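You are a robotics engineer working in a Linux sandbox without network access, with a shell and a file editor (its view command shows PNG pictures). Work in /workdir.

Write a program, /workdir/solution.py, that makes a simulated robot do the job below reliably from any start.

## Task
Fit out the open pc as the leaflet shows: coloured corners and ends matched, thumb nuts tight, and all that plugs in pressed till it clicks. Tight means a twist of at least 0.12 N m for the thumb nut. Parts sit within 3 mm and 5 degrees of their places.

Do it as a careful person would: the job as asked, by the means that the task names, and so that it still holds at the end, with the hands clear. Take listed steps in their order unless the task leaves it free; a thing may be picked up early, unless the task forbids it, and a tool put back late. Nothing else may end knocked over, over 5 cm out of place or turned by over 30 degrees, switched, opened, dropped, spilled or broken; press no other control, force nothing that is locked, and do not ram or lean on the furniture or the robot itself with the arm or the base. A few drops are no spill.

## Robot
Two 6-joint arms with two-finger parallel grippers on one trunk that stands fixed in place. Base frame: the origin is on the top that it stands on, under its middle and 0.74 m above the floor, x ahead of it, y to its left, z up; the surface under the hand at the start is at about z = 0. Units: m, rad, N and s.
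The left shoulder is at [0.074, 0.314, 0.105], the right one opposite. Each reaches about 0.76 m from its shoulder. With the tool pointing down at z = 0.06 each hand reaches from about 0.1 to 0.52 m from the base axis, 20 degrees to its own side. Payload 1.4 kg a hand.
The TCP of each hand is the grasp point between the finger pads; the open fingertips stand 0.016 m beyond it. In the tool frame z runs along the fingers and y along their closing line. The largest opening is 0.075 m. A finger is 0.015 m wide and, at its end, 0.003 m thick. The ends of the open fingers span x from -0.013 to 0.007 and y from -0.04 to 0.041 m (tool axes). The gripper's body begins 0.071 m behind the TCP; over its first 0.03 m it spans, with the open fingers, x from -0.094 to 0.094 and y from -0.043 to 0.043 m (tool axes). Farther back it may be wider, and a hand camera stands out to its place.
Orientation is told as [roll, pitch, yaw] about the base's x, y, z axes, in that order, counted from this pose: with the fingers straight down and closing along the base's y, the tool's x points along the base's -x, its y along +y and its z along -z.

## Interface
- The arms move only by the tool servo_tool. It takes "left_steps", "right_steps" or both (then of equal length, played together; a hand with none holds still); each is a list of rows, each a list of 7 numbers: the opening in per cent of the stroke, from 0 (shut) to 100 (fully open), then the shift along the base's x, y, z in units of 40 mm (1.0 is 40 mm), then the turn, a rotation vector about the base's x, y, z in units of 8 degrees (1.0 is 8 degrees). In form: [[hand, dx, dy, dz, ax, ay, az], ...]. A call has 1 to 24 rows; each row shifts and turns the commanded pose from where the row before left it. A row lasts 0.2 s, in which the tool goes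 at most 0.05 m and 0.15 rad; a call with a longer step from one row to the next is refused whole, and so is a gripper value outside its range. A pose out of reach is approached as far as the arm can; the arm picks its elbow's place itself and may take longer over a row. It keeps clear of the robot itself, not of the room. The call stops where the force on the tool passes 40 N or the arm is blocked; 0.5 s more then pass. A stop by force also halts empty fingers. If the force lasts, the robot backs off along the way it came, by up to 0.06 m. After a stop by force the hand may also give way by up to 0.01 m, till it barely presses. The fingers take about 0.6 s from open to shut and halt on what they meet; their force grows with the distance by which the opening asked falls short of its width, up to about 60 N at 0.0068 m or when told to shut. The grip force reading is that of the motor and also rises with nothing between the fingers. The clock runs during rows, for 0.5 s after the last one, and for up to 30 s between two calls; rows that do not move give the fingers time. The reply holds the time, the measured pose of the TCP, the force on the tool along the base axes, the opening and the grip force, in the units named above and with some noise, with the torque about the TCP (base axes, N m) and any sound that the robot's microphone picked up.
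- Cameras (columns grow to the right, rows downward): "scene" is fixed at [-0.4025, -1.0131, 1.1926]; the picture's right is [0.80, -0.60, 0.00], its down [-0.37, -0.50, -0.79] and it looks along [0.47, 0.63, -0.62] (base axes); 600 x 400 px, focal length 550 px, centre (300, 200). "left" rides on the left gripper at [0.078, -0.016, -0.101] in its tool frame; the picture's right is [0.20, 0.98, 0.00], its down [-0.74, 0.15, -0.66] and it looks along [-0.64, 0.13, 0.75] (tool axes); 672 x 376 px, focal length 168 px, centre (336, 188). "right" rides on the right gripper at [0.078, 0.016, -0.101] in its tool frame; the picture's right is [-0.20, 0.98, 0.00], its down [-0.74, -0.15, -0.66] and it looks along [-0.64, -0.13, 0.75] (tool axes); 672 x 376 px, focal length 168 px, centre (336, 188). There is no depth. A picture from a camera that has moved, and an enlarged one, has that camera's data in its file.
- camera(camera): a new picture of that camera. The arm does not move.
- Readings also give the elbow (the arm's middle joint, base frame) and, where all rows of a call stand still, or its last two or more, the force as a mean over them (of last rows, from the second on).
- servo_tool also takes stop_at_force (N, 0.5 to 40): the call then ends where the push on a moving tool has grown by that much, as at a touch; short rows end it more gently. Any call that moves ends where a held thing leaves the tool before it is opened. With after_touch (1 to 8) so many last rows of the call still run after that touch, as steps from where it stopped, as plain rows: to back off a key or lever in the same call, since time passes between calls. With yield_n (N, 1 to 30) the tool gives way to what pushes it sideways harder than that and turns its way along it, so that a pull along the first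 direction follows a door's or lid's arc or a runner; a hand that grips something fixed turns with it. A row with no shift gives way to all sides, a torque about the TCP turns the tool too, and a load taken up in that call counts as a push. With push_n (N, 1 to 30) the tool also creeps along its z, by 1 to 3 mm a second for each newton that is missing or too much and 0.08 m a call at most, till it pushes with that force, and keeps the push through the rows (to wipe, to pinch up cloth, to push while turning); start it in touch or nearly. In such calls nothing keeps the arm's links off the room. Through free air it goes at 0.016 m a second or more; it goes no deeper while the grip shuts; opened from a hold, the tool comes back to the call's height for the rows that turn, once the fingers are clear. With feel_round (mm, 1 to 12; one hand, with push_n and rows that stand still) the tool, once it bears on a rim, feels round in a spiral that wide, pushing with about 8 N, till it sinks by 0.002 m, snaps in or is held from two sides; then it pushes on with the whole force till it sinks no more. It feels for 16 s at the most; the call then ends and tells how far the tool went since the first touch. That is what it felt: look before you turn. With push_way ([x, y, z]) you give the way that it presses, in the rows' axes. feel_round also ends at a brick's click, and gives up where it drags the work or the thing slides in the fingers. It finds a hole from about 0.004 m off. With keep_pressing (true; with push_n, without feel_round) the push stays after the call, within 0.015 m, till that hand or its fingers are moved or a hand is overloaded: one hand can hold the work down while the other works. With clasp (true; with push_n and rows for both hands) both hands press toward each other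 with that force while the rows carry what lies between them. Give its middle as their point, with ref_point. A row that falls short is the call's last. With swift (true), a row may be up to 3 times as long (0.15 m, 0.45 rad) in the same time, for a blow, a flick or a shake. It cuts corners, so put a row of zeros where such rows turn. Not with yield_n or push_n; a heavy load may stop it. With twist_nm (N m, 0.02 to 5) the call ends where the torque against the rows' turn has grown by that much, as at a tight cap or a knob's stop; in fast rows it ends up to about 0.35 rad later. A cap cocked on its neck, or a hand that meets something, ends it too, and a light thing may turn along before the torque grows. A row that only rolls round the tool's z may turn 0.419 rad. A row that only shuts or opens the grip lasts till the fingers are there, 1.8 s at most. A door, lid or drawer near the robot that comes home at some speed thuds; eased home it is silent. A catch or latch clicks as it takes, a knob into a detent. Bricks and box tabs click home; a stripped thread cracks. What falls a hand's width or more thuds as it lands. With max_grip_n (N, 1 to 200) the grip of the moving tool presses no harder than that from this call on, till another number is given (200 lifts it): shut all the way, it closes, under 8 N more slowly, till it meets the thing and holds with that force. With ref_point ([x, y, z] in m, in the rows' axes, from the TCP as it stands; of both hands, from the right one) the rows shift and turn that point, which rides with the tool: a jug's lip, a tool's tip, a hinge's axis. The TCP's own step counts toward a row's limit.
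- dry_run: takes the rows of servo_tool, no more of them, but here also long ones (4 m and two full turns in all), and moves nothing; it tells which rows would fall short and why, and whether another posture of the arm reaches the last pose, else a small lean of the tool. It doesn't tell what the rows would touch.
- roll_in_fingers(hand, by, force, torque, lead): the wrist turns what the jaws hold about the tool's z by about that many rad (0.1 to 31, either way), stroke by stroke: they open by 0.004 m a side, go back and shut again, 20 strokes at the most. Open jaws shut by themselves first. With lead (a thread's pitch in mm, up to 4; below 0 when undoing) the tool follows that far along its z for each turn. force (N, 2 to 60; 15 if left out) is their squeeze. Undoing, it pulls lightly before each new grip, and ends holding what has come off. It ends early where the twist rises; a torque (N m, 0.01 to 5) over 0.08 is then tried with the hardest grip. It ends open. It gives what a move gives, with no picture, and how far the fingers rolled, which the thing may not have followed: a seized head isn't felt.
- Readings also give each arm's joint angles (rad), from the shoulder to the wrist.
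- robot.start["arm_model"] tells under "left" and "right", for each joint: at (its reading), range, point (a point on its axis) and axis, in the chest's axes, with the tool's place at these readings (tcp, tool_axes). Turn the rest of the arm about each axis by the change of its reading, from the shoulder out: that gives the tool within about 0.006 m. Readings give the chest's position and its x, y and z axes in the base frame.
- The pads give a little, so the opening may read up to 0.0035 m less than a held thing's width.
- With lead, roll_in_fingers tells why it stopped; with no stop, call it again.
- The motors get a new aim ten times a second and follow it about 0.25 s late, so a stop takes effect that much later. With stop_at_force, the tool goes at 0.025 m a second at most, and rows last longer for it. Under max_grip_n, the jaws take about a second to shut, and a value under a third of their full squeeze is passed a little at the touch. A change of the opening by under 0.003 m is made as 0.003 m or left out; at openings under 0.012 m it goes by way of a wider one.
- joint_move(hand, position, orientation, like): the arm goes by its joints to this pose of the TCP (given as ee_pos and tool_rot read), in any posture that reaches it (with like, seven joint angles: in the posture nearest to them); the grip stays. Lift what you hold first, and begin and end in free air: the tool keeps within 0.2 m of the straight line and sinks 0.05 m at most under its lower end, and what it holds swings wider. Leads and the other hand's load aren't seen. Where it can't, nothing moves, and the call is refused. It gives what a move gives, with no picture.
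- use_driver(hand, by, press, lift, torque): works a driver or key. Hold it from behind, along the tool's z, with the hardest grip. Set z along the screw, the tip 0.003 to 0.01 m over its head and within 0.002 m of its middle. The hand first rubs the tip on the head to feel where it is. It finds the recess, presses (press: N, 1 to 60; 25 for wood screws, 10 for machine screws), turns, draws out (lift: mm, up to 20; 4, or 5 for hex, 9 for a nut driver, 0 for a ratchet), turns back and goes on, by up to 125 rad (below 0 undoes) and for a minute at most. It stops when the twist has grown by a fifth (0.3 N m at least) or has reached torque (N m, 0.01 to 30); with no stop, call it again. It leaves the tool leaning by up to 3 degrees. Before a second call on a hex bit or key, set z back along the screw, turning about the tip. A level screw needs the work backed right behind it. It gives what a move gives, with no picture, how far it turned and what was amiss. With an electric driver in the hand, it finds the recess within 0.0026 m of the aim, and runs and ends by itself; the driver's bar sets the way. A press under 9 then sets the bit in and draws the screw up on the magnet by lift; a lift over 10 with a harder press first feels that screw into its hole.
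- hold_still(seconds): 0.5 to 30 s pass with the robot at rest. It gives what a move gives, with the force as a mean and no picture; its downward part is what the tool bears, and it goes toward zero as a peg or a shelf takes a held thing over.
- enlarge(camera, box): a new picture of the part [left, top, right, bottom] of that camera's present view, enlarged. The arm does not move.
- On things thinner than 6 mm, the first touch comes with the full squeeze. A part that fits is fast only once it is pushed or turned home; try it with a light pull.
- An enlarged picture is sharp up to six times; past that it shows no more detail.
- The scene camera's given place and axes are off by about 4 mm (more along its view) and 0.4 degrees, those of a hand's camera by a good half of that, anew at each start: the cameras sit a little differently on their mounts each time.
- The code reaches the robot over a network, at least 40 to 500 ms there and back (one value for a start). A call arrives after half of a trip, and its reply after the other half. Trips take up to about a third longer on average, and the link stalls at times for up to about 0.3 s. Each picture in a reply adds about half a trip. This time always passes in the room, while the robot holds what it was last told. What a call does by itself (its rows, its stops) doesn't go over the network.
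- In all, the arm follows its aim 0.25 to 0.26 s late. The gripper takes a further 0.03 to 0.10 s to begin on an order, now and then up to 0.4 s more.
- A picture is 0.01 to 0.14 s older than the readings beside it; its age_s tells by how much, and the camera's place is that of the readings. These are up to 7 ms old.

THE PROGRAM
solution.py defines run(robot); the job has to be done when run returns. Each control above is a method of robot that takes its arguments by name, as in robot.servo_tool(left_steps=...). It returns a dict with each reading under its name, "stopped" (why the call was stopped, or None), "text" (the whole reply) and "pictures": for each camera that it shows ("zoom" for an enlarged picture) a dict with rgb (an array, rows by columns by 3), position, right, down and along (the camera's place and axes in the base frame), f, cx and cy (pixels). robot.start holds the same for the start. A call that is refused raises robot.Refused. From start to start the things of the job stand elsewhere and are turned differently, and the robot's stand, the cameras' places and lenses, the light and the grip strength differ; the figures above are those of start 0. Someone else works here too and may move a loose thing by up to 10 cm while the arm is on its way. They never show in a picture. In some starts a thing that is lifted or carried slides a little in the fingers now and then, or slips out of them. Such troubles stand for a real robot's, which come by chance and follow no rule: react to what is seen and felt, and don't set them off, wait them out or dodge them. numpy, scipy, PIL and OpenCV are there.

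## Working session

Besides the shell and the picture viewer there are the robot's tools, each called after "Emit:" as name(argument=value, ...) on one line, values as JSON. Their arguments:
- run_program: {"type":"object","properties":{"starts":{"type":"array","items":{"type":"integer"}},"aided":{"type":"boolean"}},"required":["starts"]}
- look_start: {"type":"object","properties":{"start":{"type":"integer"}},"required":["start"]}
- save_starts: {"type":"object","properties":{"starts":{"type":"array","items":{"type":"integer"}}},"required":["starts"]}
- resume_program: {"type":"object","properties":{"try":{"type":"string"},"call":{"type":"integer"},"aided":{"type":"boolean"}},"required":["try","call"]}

Start 0 reads:
time_s: 0.0
left_ee_pos: [0.2153, 0.5124, 0.1097]
left_tool_rot: [0.005, 0.007, 0.0]
left_wrist_force: [0.2, 0.6, 0.1]
left_ft_torque: [0.01, 0.0, 0.01]
left_gripper_width: 0.075
left_finger_force: 0.1
left_joint angles: [-0.812, 0.075, 0.0, 1.81, 1.257, 1.58, -0.812]
left_elbow: [0.088, 0.3291, 0.3679]
right_ee_pos: [0.3973, -0.2967, 0.1184]
right_tool_rot: [0.004, 0.035, 0.0]
right_wrist_force: [-0.2, 0.6, 0.1]
right_ft_torque: [0.0, -0.01, 0.0]
right_gripper_width: 0.075
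right_finger_force: 0.1
right_joint angles: [0.007, 0.464, 0.0, 1.285, 1.429, 1.567, 0.007]
right_elbow: [0.198, -0.299, 0.3409]
chest position: [-0.0002, -0.0001, 0.1051]
chest axes: [[1.0, 0.0, 0.0], [0.0, 1.0, 0.0], [0.0, 0.0, 1.0]]
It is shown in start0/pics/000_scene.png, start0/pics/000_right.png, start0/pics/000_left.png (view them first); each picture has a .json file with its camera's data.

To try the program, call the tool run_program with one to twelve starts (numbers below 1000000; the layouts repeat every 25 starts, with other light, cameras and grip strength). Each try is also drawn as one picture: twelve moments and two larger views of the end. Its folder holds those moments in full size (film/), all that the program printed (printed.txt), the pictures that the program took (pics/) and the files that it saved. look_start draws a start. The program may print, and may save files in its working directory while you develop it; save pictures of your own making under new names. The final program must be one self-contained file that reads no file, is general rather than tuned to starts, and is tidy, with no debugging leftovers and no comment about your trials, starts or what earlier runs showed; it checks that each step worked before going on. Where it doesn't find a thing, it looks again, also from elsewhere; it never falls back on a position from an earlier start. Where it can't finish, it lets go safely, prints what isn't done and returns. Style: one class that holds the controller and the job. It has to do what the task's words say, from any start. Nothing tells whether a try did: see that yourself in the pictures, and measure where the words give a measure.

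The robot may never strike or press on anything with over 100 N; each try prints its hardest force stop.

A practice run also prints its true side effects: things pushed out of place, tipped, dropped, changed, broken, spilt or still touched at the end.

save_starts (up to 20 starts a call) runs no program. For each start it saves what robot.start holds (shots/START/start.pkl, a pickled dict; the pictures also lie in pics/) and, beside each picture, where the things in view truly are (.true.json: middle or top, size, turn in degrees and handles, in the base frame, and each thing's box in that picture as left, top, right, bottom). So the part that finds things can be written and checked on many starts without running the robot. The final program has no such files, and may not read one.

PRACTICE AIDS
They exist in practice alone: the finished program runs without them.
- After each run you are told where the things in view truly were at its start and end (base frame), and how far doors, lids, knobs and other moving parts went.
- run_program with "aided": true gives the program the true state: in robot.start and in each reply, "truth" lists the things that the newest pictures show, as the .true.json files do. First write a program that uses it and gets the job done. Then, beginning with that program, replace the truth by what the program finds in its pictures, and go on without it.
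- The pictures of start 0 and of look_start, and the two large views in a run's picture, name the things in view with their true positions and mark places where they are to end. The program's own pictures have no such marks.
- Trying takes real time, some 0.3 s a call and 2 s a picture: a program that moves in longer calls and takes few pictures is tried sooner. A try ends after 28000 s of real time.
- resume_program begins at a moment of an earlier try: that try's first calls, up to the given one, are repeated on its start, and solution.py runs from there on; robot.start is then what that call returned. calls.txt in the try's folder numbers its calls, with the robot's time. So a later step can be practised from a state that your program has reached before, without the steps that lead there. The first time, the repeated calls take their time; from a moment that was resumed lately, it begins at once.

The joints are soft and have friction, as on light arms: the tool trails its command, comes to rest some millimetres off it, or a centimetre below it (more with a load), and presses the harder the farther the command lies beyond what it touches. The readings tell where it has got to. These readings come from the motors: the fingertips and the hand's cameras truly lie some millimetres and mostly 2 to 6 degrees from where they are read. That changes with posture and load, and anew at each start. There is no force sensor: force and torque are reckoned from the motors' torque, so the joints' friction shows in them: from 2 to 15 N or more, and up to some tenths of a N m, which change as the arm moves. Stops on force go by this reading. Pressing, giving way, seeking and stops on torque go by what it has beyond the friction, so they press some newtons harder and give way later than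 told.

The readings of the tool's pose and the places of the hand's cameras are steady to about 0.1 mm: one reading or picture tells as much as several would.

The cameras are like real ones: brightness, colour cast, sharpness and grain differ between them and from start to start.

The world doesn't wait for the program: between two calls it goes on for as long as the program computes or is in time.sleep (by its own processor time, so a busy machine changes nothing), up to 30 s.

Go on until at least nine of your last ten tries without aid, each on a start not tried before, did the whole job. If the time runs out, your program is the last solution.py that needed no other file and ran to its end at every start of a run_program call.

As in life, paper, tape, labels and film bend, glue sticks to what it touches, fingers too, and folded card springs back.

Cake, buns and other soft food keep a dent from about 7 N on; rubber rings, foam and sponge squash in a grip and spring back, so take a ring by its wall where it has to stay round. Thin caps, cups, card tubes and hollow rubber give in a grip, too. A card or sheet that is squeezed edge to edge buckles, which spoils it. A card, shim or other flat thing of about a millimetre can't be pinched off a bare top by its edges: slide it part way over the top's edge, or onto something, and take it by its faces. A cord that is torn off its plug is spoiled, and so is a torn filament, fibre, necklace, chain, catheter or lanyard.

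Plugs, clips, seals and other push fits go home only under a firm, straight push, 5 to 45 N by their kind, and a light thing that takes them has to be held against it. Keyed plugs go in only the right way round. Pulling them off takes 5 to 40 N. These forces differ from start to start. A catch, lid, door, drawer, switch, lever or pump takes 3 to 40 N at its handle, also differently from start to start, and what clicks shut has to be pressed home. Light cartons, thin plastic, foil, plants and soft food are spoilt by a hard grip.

```bash
cd /workdir; ls -laR . | head -50; cat start0/pics/*.json; nproc; free -g; python3 -c "import sys, numpy, scipy, cv2; print(sys.version, numpy.__version__, scipy.__version__, cv2.__version__)"
```

```text
.:
total 16
drwxr-xr-x  4 agent agent 4096 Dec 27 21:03 .
drwxr-xr-x 22 root  root  4096 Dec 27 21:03 ..
drwxr-xr-x  2 agent agent 4096 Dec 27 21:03 pics
drwxr-xr-x  3 agent agent 4096 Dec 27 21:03 start0

./pics:
total 8
drwxr-xr-x 2 agent agent 4096 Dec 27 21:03 .
drwxr-xr-x 4 agent agent 4096 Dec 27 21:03 ..

./start0:
total 12
drwxr-xr-x 3 agent agent 4096 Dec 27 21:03 .
drwxr-xr-x 4 agent agent 4096 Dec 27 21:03 ..
drwxr-xr-x 2 agent agent 4096 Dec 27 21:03 pics

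./start0/pics:
total 1152
drwxr-xr-x 2 agent agent   4096 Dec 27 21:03 .
drwxr-xr-x 3 agent agent   4096 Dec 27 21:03 ..
-rw-r--r-- 1 agent agent    198 Jan  1  1970 000_left.json
-rw-r--r-- 1 agent agent 361473 Jan  1  1970 000_left.png
-rw-r--r-- 1 agent agent    199 Jan  1  1970 000_right.json
-rw-r--r-- 1 agent agent 382473 Jan  1  1970 000_right.png
-rw-r--r-- 1 agent agent    199 Jan  1  1970 000_scene.json
-rw-r--r-- 1 agent agent 409531 Jan  1  1970 000_scene.png
{"position": [0.1382, 0.4954, 0.2105], "right": [-0.2026, 0.9792, 0.0063], "down": [0.7437, 0.1496, 0.6515], "along": [0.6371, 0.1367, -0.7586], "f": 168.4, "cx": 336.0, "cy": 188.0, "age_s": 0.036}{"position": [0.323, -0.2813, 0.2226], "right": [0.2039, 0.979, -0.0048], "down": [0.7615, -0.1556, 0.6291], "along": [0.6152, -0.1319, -0.7773], "f": 168.4, "cx": 336.0, "cy": 188.0, "age_s": 0.049}{"position": [-0.4025, -1.0131, 1.1926], "right": [0.8024, -0.5968, 0.0], "down": [-0.3689, -0.496, -0.7861], "along": [0.4691, 0.6307, -0.6181], "f": 549.5, "cx": 300.0, "cy": 200.0, "age_s": 0.026}2
               total        used        free      shared  buff/cache   available
Mem:               3           0           3           0           0           3
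Swap:              0           0           0
3.13.15 (main, Aug  5 2026, 12:25:43) [GCC 15.3.0] 2.3.5 1.16.1 4.12.0
```

View /workdir/start0/pics/000_scene.png

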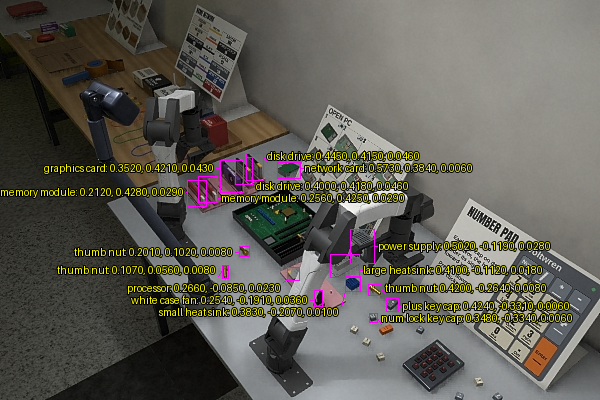

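View /workdir/start0/pics/000_right.png

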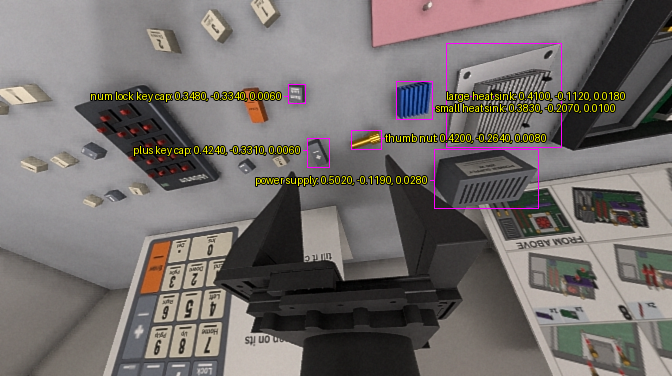

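View /workdir/start0/pics/000_left.png

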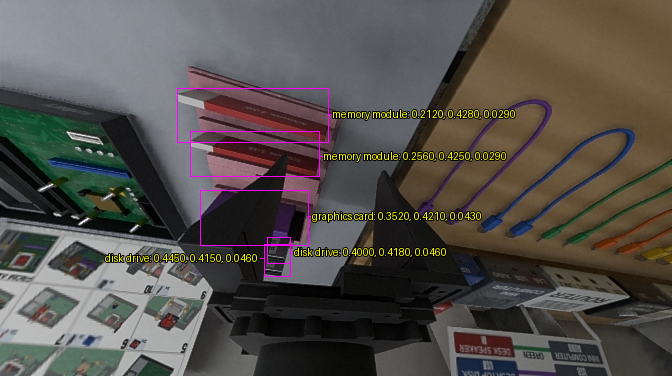

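Emit:
save_starts(starts=[0,1,2,3,4,5,6,7,8,9,10,11,12,13,14,15,16,17,18,19])

```text
shots/0: start.pkl, pics/000_scene.true.json, pics/000_right.true.json, pics/000_left.true.json
shots/1: start.pkl, pics/000_scene.true.json, pics/000_right.true.json, pics/000_left.true.json
shots/2: start.pkl, pics/000_scene.true.json, pics/000_right.true.json, pics/000_left.true.json
shots/3: start.pkl, pics/000_scene.true.json, pics/000_right.true.json, pics/000_left.true.json
shots/4: start.pkl, pics/000_scene.true.json, pics/000_right.true.json, pics/000_left.true.json
shots/5: start.pkl, pics/000_scene.true.json, pics/000_right.true.json, pics/000_left.true.json
shots/6: start.pkl, pics/000_scene.true.json, pics/000_right.true.json, pics/000_left.true.json
shots/7: start.pkl, pics/000_scene.true.json, pics/000_right.true.json, pics/000_left.true.json
shots/8: start.pkl, pics/000_scene.true.json, pics/000_right.true.json, pics/000_left.true.json
shots/9: start.pkl, pics/000_scene.true.json, pics/000_right.true.json, pics/000_left.true.json
shots/10: start.pkl, pics/000_scene.true.json, pics/000_right.true.json, pics/000_left.true.json
shots/11: start.pkl, pics/000_scene.true.json, pics/000_right.true.json, pics/000_left.true.json
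shots/12: start.pkl, pics/000_scene.true.json, pics/000_right.true.json, pics/000_left.true.json
shots/13: start.pkl, pics/000_scene.true.json, pics/000_right.true.json, pics/000_left.true.json
shots/14: start.pkl, pics/000_scene.true.json, pics/000_right.true.json, pics/000_left.true.json
shots/15: start.pkl, pics/000_scene.true.json, pics/000_right.true.json, pics/000_left.true.json
shots/16: start.pkl, pics/000_scene.true.json, pics/000_right.true.json, pics/000_left.true.json
shots/17: start.pkl, pics/000_scene.true.json, pics/000_right.true.json, pics/000_left.true.json
shots/18: start.pkl, pics/000_scene.true.json, pics/000_right.true.json, pics/000_left.true.json
shots/19: start.pkl, pics/000_scene.true.json, pics/000_right.true.json, pics/000_left.true.json
```

Emit:
look_start(start=1)

```text
time_s: 0.0
left_ee_pos: [0.3972, 0.2965, 0.1018]
left_tool_rot: [-0.003, 0.023, 0.0]
left_wrist_force: [0.0, -1.8, -0.2]
left_ft_torque: [-0.03, -0.01, 0.02]
left_gripper_width: 0.075
left_finger_force: 0.0
left_joint angles: [0.007, 0.449, 0.0, 1.37, 1.346, 1.567, 0.007]
left_elbow: [0.1939, 0.299, 0.343]
right_ee_pos: [0.184, -0.5307, 0.1203]
right_tool_rot: [-0.011, 0.005, 0.005]
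right_wrist_force: [0.0, 0.6, 0.4]
right_ft_torque: [0.02, 0.02, -0.04]
right_gripper_width: 0.075
right_finger_force: 0.0
right_joint angles: [-0.935, 0.045, 0.0, 1.799, 1.292, 1.581, -0.939]
right_elbow: [0.079, -0.3258, 0.369]
chest position: [-0.0, -0.0, 0.105]
chest axes: [[1.0, 0.0, 0.0], [0.0, 1.0, 0.0], [0.0, 0.0, 1.0]]
pictures: runs/002_start1/pics/000_scene.png, runs/002_start1/pics/000_right.png, runs/002_start1/pics/000_left.png
```

```bash
cd /workdir; ls -R shots/0 runs; cat shots/0/pics/000_scene.true.json; echo; cat shots/0/pics/000_left.true.json; python3 -c "
import pickle
d=pickle.load(open('shots/0/start.pkl','rb'))
for k,v in d.items():
    if k!='pictures': print(k, repr(v))
for k,v in d['pictures'].items():
    print(k,{a:(b if a!='rgb' else b.shape) for a,b in v.items()})
"
```

```text
runs:
002_start1

runs/002_start1:
pics

runs/002_start1/pics:
000_left.json
000_left.png
000_right.json
000_right.png
000_scene.json
000_scene.png

shots/0:
pics
start.pkl

shots/0/pics:
000_left.json
000_left.png
000_left.true.json
000_right.json
000_right.png
000_right.true.json
000_scene.json
000_scene.png
000_scene.true.json
{"time_s": 0.0, "things": [{"name": "processor", "centre": [0.266, -0.085, 0.023], "size": [0.038, 0.038, 0.005], "yaw": -94.0, "tilt": 0, "foot_top_z": [0.02, 0.025], "box": [287, 267, 299, 280]}, {"name": "large heat sink", "centre": [0.41, -0.112, 0.018], "size": [0.09, 0.09, 0.035], "yaw": -90.0, "tilt": 0, "foot_top_z": [0.0, 0.035], "box": [330, 254, 359, 277]}, {"name": "white case fan", "centre": [0.254, -0.191, 0.036], "size": [0.056, 0.056, 0.015], "yaw": -94.0, "tilt": 90, "foot_top_z": [0.008, 0.064], "box": [314, 290, 322, 306]}, {"name": "power supply", "centre": [0.502, -0.119, 0.028], "size": [0.05, 0.085, 0.055], "yaw":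 -2.0, "tilt": 0, "foot_top_z": [0.0, 0.055], "box": [350, 229, 374, 263]}, {"name": "thumb nut", "centre": [0.201, 0.102, 0.008], "size": [0.017, 0.017, 0.038], "yaw": 88.0, "tilt": 83, "foot_top_z": [-0.003, 0.018], "box": [239, 246, 249, 256]}, {"name": "thumb nut", "centre": [0.42, -0.264, 0.008], "size": [0.017, 0.017, 0.038], "yaw": -79.0, "tilt": 83, "foot_top_z": [-0.003, 0.018], "box": [368, 284, 381, 295]}, {"name": "thumb nut", "centre": [0.107, 0.056, 0.008], "size": [0.017, 0.017, 0.038], "yaw": -118.0, "tilt": 83, "foot_top_z": [-0.003, 0.018], "box": [222, 265, 228, 278]}, {"name": "small heat sink", "centre": [0.383, -0.207, 0.01], "size": [0.03, 0.03, 0.02], "yaw": -91.0, "tilt": 0, "foot_top_z": [0.0, 0.02], "box": [345, 276, 360, 291]}, {"name": "memory module", "centre": [0.212, 0.428, 0.029], "size": [0.132, 0.007, 0.036], "yaw": -93.0, "tilt": 0, "foot_top_z": [0.011, 0.047], "box": [187, 180, 206, 206]}, {"name": "memory module", "centre": [0.256, 0.425, 0.029], "size": [0.132, 0.007, 0.036], "yaw": -93.0, "tilt": 0, "foot_top_z": [0.011, 0.047], "box": [198, 176, 217, 202]}, {"name": "graphics card", "centre": [0.352, 0.421, 0.043], "size": [0.133, 0.018, 0.065], "yaw": -93.0, "tilt": 0, "foot_top_z": [0.01, 0.075], "box": [220, 160, 243, 192]}, {"name": "network card", "centre": [0.573, 0.384, 0.006], "size": [0.076, 0.018, 0.057], "yaw": 8.0, "tilt": 90, "foot_top_z": [-0.006, 0.018], "box": [277, 162, 300, 178]}, {"name": "disk drive", "centre": [0.4, 0.418, 0.046], "size": [0.1, 0.01, 0.075], "yaw": -93.0, "tilt": 0, "foot_top_z": [0.009, 0.083], "box": [235, 157, 252, 184]}, {"name": "disk drive", "centre": [0.445, 0.415, 0.046], "size": [0.1, 0.01, 0.075], "yaw": -93.0, "tilt": 0, "foot_top_z": [0.009, 0.083], "box": [246, 153, 263, 180]}, {"name":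 "plus key cap", "centre": [0.424, -0.331, 0.006], "size": [0.018, 0.037, 0.012], "yaw": -82.0, "tilt": 0, "foot_top_z": [0.0, 0.012], "box": [386, 298, 398, 311]}, {"name": "num lock key cap", "centre": [0.348, -0.334, 0.006], "size": [0.018, 0.018, 0.012], "yaw": -108.0, "tilt": 0, "foot_top_z": [0.0, 0.012], "box": [369, 313, 377, 322]}]}
{"time_s": 0.0, "things": [{"name": "processor", "centre": [0.266, -0.085, 0.023], "size": [0.038, 0.038, 0.005], "yaw": -94.0, "tilt": 0, "foot_top_z": [0.02, 0.025]}, {"name": "large heat sink", "centre": [0.41, -0.112, 0.018], "size": [0.09, 0.09, 0.035], "yaw": -90.0, "tilt": 0, "foot_top_z": [0.0, 0.035]}, {"name": "white case fan", "centre": [0.254, -0.191, 0.036], "size": [0.056, 0.056, 0.015], "yaw": -94.0, "tilt": 90, "foot_top_z": [0.008, 0.064]}, {"name": "power supply", "centre": [0.502, -0.119, 0.028], "size": [0.05, 0.085, 0.055], "yaw": -2.0, "tilt": 0, "foot_top_z": [0.0, 0.055]}, {"name": "thumb nut", "centre": [0.201, 0.102, 0.008], "size": [0.017, 0.017, 0.038], "yaw": 88.0, "tilt": 83, "foot_top_z": [-0.003, 0.018]}, {"name": "thumb nut", "centre": [0.42, -0.264, 0.008], "size": [0.017, 0.017, 0.038], "yaw": -79.0, "tilt": 83, "foot_top_z": [-0.003, 0.018]}, {"name": "thumb nut", "centre": [0.107, 0.056, 0.008], "size": [0.017, 0.017, 0.038], "yaw": -118.0, "tilt": 83, "foot_top_z": [-0.003, 0.018]}, {"name": "small heat sink", "centre": [0.383, -0.207, 0.01], "size": [0.03, 0.03, 0.02], "yaw": -91.0, "tilt": 0, "foot_top_z": [0.0, 0.02]}, {"name": "memory module", "centre": [0.212, 0.428, 0.029], "size": [0.132, 0.007, 0.036], "yaw": -93.0, "tilt": 0, "foot_top_z": [0.011, 0.047], "box": [177, 88, 328, 142]}, {"name": "memory module", "centre": [0.256, 0.425, 0.029], "size": [0.132, 0.007, 0.036], "yaw": -93.0, "tilt":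 0, "foot_top_z": [0.011, 0.047], "box": [190, 131, 319, 176]}, {"name": "graphics card", "centre": [0.352, 0.421, 0.043], "size": [0.133, 0.018, 0.065], "yaw": -93.0, "tilt": 0, "foot_top_z": [0.01, 0.075], "box": [200, 190, 308, 245]}, {"name": "network card", "centre": [0.573, 0.384, 0.006], "size": [0.076, 0.018, 0.057], "yaw": 8.0, "tilt": 90, "foot_top_z": [-0.006, 0.018]}, {"name": "disk drive", "centre": [0.4, 0.418, 0.046], "size": [0.1, 0.01, 0.075], "yaw": -93.0, "tilt": 0, "foot_top_z": [0.009, 0.083], "box": [267, 237, 290, 263]}, {"name": "disk drive", "centre": [0.445, 0.415, 0.046], "size": [0.1, 0.01, 0.075], "yaw": -93.0, "tilt": 0, "foot_top_z": [0.009, 0.083], "box": [264, 244, 290, 276]}, {"name": "plus key cap", "centre": [0.424, -0.331, 0.006], "size": [0.018, 0.037, 0.012], "yaw": -82.0, "tilt": 0, "foot_top_z": [0.0, 0.012]}, {"name": "num lock key cap", "centre": [0.348, -0.334, 0.006], "size": [0.018, 0.018, 0.012], "yaw": -108.0, "tilt": 0, "foot_top_z": [0.0, 0.012]}]}stopped None
text 'time_s: 0.0\nleft_ee_pos: [0.2153, 0.5124, 0.1097]\nleft_tool_rot: [0.005, 0.007, 0.0]\nleft_wrist_force: [0.2, 0.6, 0.1]\nleft_ft_torque: [0.01, 0.0, 0.01]\nleft_gripper_width: 0.075\nleft_finger_force: 0.1\nleft_joint angles: [-0.812, 0.075, 0.0, 1.81, 1.257, 1.58, -0.812]\nleft_elbow: [0.088, 0.3291, 0.3679]\nright_ee_pos: [0.3973, -0.2967, 0.1184]\nright_tool_rot: [0.004, 0.035, 0.0]\nright_wrist_force: [-0.2, 0.6, 0.1]\nright_ft_torque: [0.0, -0.01, 0.0]\nright_gripper_width: 0.075\nright_finger_force: 0.1\nright_joint angles: [0.007, 0.464, 0.0, 1.285, 1.429, 1.567, 0.007]\nright_elbow: [0.198, -0.299, 0.3409]\nchest position: [-0.0002, -0.0001, 0.1051]\nchest axes: [[1.0, 0.0, 0.0], [0.0, 1.0, 0.0], [0.0, 0.0, 1.0]]'
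time_s 0.0
left_ee_pos [0.2153, 0.5124, 0.1097]
left_tool_rot [0.005, 0.007, 0.0]
left_wrist_force [0.2, 0.6, 0.1]
left_ft_torque [0.01, 0.0, 0.01]
left_gripper_width 0.075
left_finger_force 0.1
left_joint angles [-0.812, 0.075, 0.0, 1.81, 1.257, 1.58, -0.812]
left_elbow [0.088, 0.3291, 0.3679]
right_ee_pos [0.3973, -0.2967, 0.1184]
right_tool_rot [0.004, 0.035, 0.0]
right_wrist_force [-0.2, 0.6, 0.1]
right_ft_torque [0.0, -0.01, 0.0]
right_gripper_width 0.075
right_finger_force 0.1
right_joint angles [0.007, 0.464, 0.0, 1.285, 1.429, 1.567, 0.007]
right_elbow [0.198, -0.299, 0.3409]
chest position [-0.0002, -0.0001, 0.1051]
chest axes [[1.0, 0.0, 0.0], [0.0, 1.0, 0.0], [0.0, 0.0, 1.0]]
arm_model {'left': {'at': [-0.8121, 0.07575, 0.0, 1.80938, 1.25699, 1.58005, -0.81193], 'range': [[-2.58309, 3.01942], [-1.53589, 2.05949], [0.0, 0.0], [0.03491, 3.05433], [-1.53589, 1.53589], [0.03491, 3.10669], [-2.05949, 2.05949]], 'point': [[0.06, 0.3, -0.0409], [0.0738, 0.3145, 0.0], [0.0738, 0.3145, 0.0], [0.0875, 0.329, 0.2633], [0.2606, 0.5116, 0.2446], [0.2877, 0.5402, 0.1706], [0.2603, 0.5118, 0.1353]], 'axis': [[0.0, 0.0, -1.0], [-0.7258, 0.6879, 0.0], [0.0, 0.0, 0.0], [-0.7258, 0.6879, 0.0], [-0.7258, 0.6879, 0.0], [0.6879, 0.7258, -0.0005], [0.0071, -0.006, 1.0]], 'slides': [False, False, False, False, False, False, False], 'tcp': [0.2154, 0.5125, 0.0046], 'tool_axes': [[-1.0, -0.0003, 0.0071], [-0.0002, 1.0, 0.006], [-0.0071, 0.006, -1.0]]}, 'right': {'at': [0.00681, 0.46356, 0.0, 1.28474, 1.4289, 1.56696, 0.00716], 'range': [[-2.58309, 3.01942], [-1.53589, 2.05949], [0.0, 0.0], [0.03491, 3.05433], [-1.53589, 1.53589], [0.03491, 3.10669], [-2.05949, 2.05949]], 'point': [[0.06, -0.3, -0.0409], [0.08, -0.2998, 0.0], [0.08, -0.2998, 0.0], [0.198, -0.299, 0.2362], [0.4498, -0.2973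, 0.252], [0.4866, -0.2971, 0.1767], [0.4459, -0.2972, 0.1428]], 'axis': [[0.0, 0.0, 1.0], [-0.0069, 1.0, 0.0], [0.0, 0.0, 0.0], [-0.0069, 1.0, 0.0], [-0.0069, 1.0, 0.0], [-0.9993, -0.0069, 0.0355], [-0.0355, 0.0036, -0.9994]], 'slides': [False, False, False, False, False, False, False], 'tcp': [0.3973, -0.2967, 0.0134], 'tool_axes': [[-0.9994, 0.0004, 0.0355], [0.0005, 1.0, 0.0036], [-0.0355, 0.0036, -0.9994]]}}
scene {'position': array([-0.4025, -1.0131,  1.1926]), 'right': array([ 0.8024, -0.5968,  0.    ]), 'down': array([-0.3689, -0.496 , -0.7861]), 'along': array([ 0.4691,  0.6307, -0.6181]), 'f': 549.5, 'cx': 300.0, 'cy': 200.0, 'age_s': 0.026, 'rgb': (400, 600, 3)}
right {'position': array([ 0.323 , -0.2813,  0.2226]), 'right': array([ 0.2039,  0.979 , -0.0048]), 'down': array([ 0.7615, -0.1556,  0.6291]), 'along': array([ 0.6152, -0.1319, -0.7773]), 'f': 168.4, 'cx': 336.0, 'cy': 188.0, 'age_s': 0.049, 'rgb': (376, 672, 3)}
left {'position': array([0.1382, 0.4954, 0.2105]), 'right': array([-0.2026,  0.9792,  0.0063]), 'down': array([0.7437, 0.1496, 0.6515]), 'along': array([ 0.6371,  0.1367, -0.7586]), 'f': 168.4, 'cx': 336.0, 'cy': 188.0, 'age_s': 0.036, 'rgb': (376, 672, 3)}
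```

View /workdir/runs/002_start1/pics/000_scene.png

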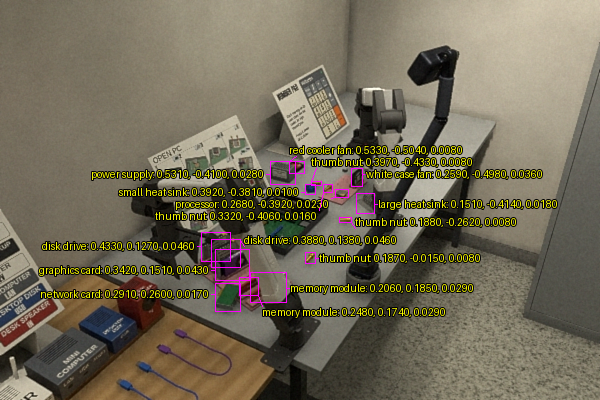

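```bash
cd /workdir; cat > solution.py <<'EOF'
import numpy as np
def run(robot):
    print(robot.start.keys())
    t = robot.start.get('truth')
    print(t)
    r = robot.enlarge(camera='scene', box=[300,95,450,215])
    print(r['text'])
    print({k:(v if k!='rgb' else v.shape) for k,v in r['pictures']['zoom'].items()})
    r = robot.enlarge(camera='scene', box=[220,180,330,270])
    r = robot.enlarge(camera='scene', box=[180,140,310,220])
    r = robot.enlarge(camera='scene', box=[280,220,400,320])
    r = robot.enlarge(camera='right', box=[460,160,672,376])
    r = robot.enlarge(camera='left', box=[0,200,220,376])
    print({k:(v if k!='rgb' else v.shape) for k,v in r['pictures']['zoom'].items()})
EOF
```

```text
(no output)
```

Emit:
run_program(starts=[0], aided=true)

```text
start 0: the program ran to its end; ended at 2 s after 6 calls; force stops 0; side effects: none; picture: runs/003_start0/film.png
truly, at the start (base frame, m): processor middle [0.266, -0.085, 0.023], turned -94.0 degrees; large heat sink middle [0.41, -0.112, 0.018], turned -90.0 degrees; white case fan middle [0.254, -0.191, 0.036], turned -94.0 degrees; power supply middle [0.502, -0.119, 0.028], turned -2.0 degrees; thumb nut middle [0.201, 0.102, 0.008], turned 88.0 degrees; thumb nut middle [0.42, -0.264, 0.008], turned -79.0 degrees; thumb nut middle [0.107, 0.056, 0.008], turned -118.0 degrees; small heat sink middle [0.383, -0.207, 0.01], turned -91.0 degrees; memory module middle [0.212, 0.428, 0.029], turned -93.0 degrees; memory module middle [0.256, 0.425, 0.029], turned -93.0 degrees; graphics card middle [0.352, 0.421, 0.043], turned -93.0 degrees; network card middle [0.573, 0.384, 0.006], turned 8.0 degrees; disk drive middle [0.4, 0.418, 0.046], turned -93.0 degrees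; disk drive middle [0.445, 0.415, 0.046], turned -93.0 degrees; plus key cap middle [0.424, -0.331, 0.006], turned -82.0 degrees; num lock key cap middle [0.348, -0.334, 0.006], turned -108.0 degrees
truly, at the end (base frame, m): processor middle [0.266, -0.085, 0.023], turned -94.0 degrees; large heat sink middle [0.41, -0.112, 0.018], turned -90.0 degrees; white case fan middle [0.254, -0.191, 0.036], turned -94.0 degrees; power supply middle [0.502, -0.119, 0.028], turned -2.0 degrees; thumb nut middle [0.201, 0.102, 0.008], turned 88.0 degrees; thumb nut middle [0.42, -0.264, 0.008], turned -79.0 degrees; thumb nut middle [0.107, 0.056, 0.008], turned -118.0 degrees; small heat sink middle [0.383, -0.207, 0.01], turned -91.0 degrees; memory module middle [0.212, 0.428, 0.029], turned -93.0 degrees; memory module middle [0.256, 0.425, 0.029], turned -93.0 degrees; graphics card middle [0.352, 0.421, 0.043], turned -93.0 degrees; network card middle [0.573, 0.384, 0.006], turned 8.0 degrees; disk drive middle [0.4, 0.418, 0.046], turned -93.0 degrees; disk drive middle [0.445, 0.415, 0.046], turned -93.0 degrees; plus key cap middle [0.424, -0.331, 0.006], turned -82.0 degrees; num lock key cap middle [0.348, -0.334, 0.006], turned -108.0 degrees
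 0.056, 0.015], 'yaw': -94.0, 'tilt': 90, 'foot_top_z': [0.008, 0.064]}, {'name': 'power supply', 'centre': [0.502, -0.119, 0.028], 'size': [0.05, 0.085, 0.055], 'yaw': -2.0, 'tilt': 0, 'foot_top_z': [0.0, 0.055]}, {'name': 'thumb nut', 'centre': [0.201, 0.102, 0.008], 'size': [0.017, 0.017, 0.038], 'yaw': 88.0, 'tilt': 83, 'foot_top_z': [-0.003, 0.018]}, {'name': 'thumb nut', 'centre': [0.42, -0.264, 0.008], 'size': [0.017, 0.017, 0.038], 'yaw': -79.0, 'tilt': 83, 'foot_top_z': [-0.003, 0.018]}, {'name': 'thumb nut', 'centre': [0.107, 0.056, 0.008], 'size': [0.017, 0.017, 0.038], 'yaw': -118.0, 'tilt': 83, 'foot_top_z': [-0.003, 0.018]}, {'name': 'small heat sink', 'centre': [0.383, -0.207, 0.01], 'size': [0.03, 0.03, 0.02], 'yaw': -91.0, 'tilt': 0, 'foot_top_z': [0.0, 0.02]}, {'name': 'memory module', 'centre': [0.212, 0.428, 0.029], 'size': [0.132, 0.007, 0.036], 'yaw': -93.0, 'tilt': 0, 'foot_top_z': [0.011, 0.047]}, {'name': 'memory module', 'centre': [0.256, 0.425, 0.029], 'size': [0.132, 0.007, 0.036], 'yaw': -93.0, 'tilt': 0, 'foot_top_z': [0.011, 0.047]}, {'name': 'graphics card', 'centre': [0.352, 0.421, 0.043], 'size': [0.133, 0.018, 0.065], 'yaw': -93.0, 'tilt': 0, 'foot_top_z': [0.01, 0.075]}, {'name': 'network card', 'centre': [0.573, 0.384, 0.006], 'size': [0.076, 0.018, 0.057], 'yaw': 8.0, 'tilt': 90, 'foot_top_z': [-0.006, 0.018]}, {'name': 'disk drive', 'centre': [0.4, 0.418, 0.046], 'size': [0.1, 0.01, 0.075], 'yaw': -93.0, 'tilt': 0, 'foot_top_z': [0.009, 0.083]}, {'name': 'disk drive', 'centre': [0.445, 0.415, 0.046], 'size': [0.1, 0.01, 0.075], 'yaw': -93.0, 'tilt': 0, 'foot_top_z': [0.009, 0.083]}, {'name': 'plus key cap', 'centre': [0.424, -0.331, 0.006], 'size': [0.018, 0.037, 0.012], 'yaw': -82.0, 'tilt': 0, 'foot_top_z': [0.0, 0.012]}, {'name':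 'num lock key cap', 'centre': [0.348, -0.334, 0.006], 'size': [0.018, 0.018, 0.012], 'yaw': -108.0, 'tilt': 0, 'foot_top_z': [0.0, 0.012]}]
3.33 times; it has an f, cx and cy of its own
{'position': array([-0.4025, -1.0131,  1.1926]), 'right': array([ 0.8024, -0.5968,  0.    ]), 'down': array([-0.3689, -0.496 , -0.7861]), 'along': array([ 0.4691,  0.6307, -0.6181]), 'f': 1831.7, 'cx': 50.0, 'cy': 350.0, 'age_s': 0.019, 'rgb': (400, 600, 3)}
{'position': array([0.1382, 0.4954, 0.2105]), 'right': array([-0.2026,  0.9792,  0.0065]), 'down': array([0.7438, 0.1494, 0.6515]), 'along': array([ 0.637 ,  0.1368, -0.7587]), 'f': 359.9, 'cx': 717.8, 'cy': -25.6, 'age_s': 0.023, 'rgb': (376, 672, 3)}
```

```bash
cd /workdir; ls -R runs/003_start0; cat runs/003_start0/calls.txt; head -c 3000 runs/003_start0/printed.txt
```

```text
runs/003_start0:
calls.txt
film
film.png
pics
printed.txt
solution.py

runs/003_start0/film:
00_0s.png
01_0s.png
02_0s.png
03_0s.png
04_0s.png
05_0s.png
06_2s.png
07_2s.png
08_2s.png
09_2s.png
10_2s.png
11_2s.png

runs/003_start0/pics:
000_left.json
000_left.png
000_right.json
000_right.png
000_scene.json
000_scene.png
001_zoom.json
001_zoom.png
002_zoom.json
002_zoom.png
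003_zoom.json
003_zoom.png
004_zoom.json
004_zoom.png
005_zoom.json
005_zoom.png
006_zoom.json
006_zoom.png
1 0.2 s enlarge
2 0.6 s enlarge
3 0.9 s enlarge
4 1.3 s enlarge
5 1.7 s enlarge
6 2.1 s enlarge
dict_keys(['stopped', 'text', 'time_s', 'left_ee_pos', 'left_tool_rot', 'left_wrist_force', 'left_ft_torque', 'left_gripper_width', 'left_finger_force', 'left_joint angles', 'left_elbow', 'right_ee_pos', 'right_tool_rot', 'right_wrist_force', 'right_ft_torque', 'right_gripper_width', 'right_finger_force', 'right_joint angles', 'right_elbow', 'chest position', 'chest axes', 'truth', 'pictures', 'arm_model'])
[{'name': 'processor', 'centre': [0.266, -0.085, 0.023], 'size': [0.038, 0.038, 0.005], 'yaw': -94.0, 'tilt': 0, 'foot_top_z': [0.02, 0.025]}, {'name': 'large heat sink', 'centre': [0.41, -0.112, 0.018], 'size': [0.09, 0.09, 0.035], 'yaw': -90.0, 'tilt': 0, 'foot_top_z': [0.0, 0.035]}, {'name': 'white case fan', 'centre': [0.254, -0.191, 0.036], 'size': [0.056, 0.056, 0.015], 'yaw': -94.0, 'tilt': 90, 'foot_top_z': [0.008, 0.064]}, {'name': 'power supply', 'centre': [0.502, -0.119, 0.028], 'size': [0.05, 0.085, 0.055], 'yaw': -2.0, 'tilt': 0, 'foot_top_z': [0.0, 0.055]}, {'name': 'thumb nut', 'centre': [0.201, 0.102, 0.008], 'size': [0.017, 0.017, 0.038], 'yaw': 88.0, 'tilt': 83, 'foot_top_z': [-0.003, 0.018]}, {'name': 'thumb nut', 'centre': [0.42, -0.264, 0.008], 'size': [0.017, 0.017, 0.038], 'yaw': -79.0, 'tilt': 83, 'foot_top_z': [-0.003, 0.018]}, {'name': 'thumb nut', 'centre': [0.107, 0.056, 0.008], 'size': [0.017, 0.017, 0.038], 'yaw': -118.0, 'tilt': 83, 'foot_top_z': [-0.003, 0.018]}, {'name': 'small heat sink', 'centre': [0.383, -0.207, 0.01], 'size': [0.03, 0.03, 0.02], 'yaw': -91.0, 'tilt': 0, 'foot_top_z': [0.0, 0.02]}, {'name': 'memory module', 'centre':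 [0.212, 0.428, 0.029], 'size': [0.132, 0.007, 0.036], 'yaw': -93.0, 'tilt': 0, 'foot_top_z': [0.011, 0.047]}, {'name': 'memory module', 'centre': [0.256, 0.425, 0.029], 'size': [0.132, 0.007, 0.036], 'yaw': -93.0, 'tilt': 0, 'foot_top_z': [0.011, 0.047]}, {'name': 'graphics card', 'centre': [0.352, 0.421, 0.043], 'size': [0.133, 0.018, 0.065], 'yaw': -93.0, 'tilt': 0, 'foot_top_z': [0.01, 0.075]}, {'name': 'network card', 'centre': [0.573, 0.384, 0.006], 'size': [0.076, 0.018, 0.057], 'yaw': 8.0, 'tilt': 90, 'foot_top_z': [-0.006, 0.018]}, {'name': 'disk drive', 'centre': [0.4, 0.418, 0.046], 'size': [0.1, 0.01, 0.075], 'yaw': -93.0, 'tilt': 0, 'foot_top_z': [0.009, 0.083]}, {'name': 'disk drive', 'centre': [0.445, 0.415, 0.046], 'size': [0.1, 0.01, 0.075], 'yaw': -93.0, 'tilt': 0, 'foot_top_z': [0.009, 0.083]}, {'name': 'plus key cap', 'centre': [0.424, -0.331, 0.006], 'size': [0.018, 0.037, 0.012], 'yaw': -82.0, 'tilt': 0, 'foot_top_z': [0.0, 0.012]}, {'name': 'num lock key cap', 'centre': [0.348, -0.334, 0.006], 'size': [0.018, 0.018, 0.012], 'yaw': -108.0, 'tilt': 0, 'foot_top_z': [0.0, 0.012]}]
3.33 times; it has an f, cx and cy of its own
{'position': array([-0.4025, -1.0131,  1.1926]), 'right': array([ 0.8024, -0.5968,  0.    ]), 'down': array([-0.3689, -0.496 , -0.7861]), 'along': array([ 0.4691,  0.6307, -0.6181]), 'f': 1831.7, 'cx': 50.0, 'cy': 350.0, 'age_s': 0.019, '
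```

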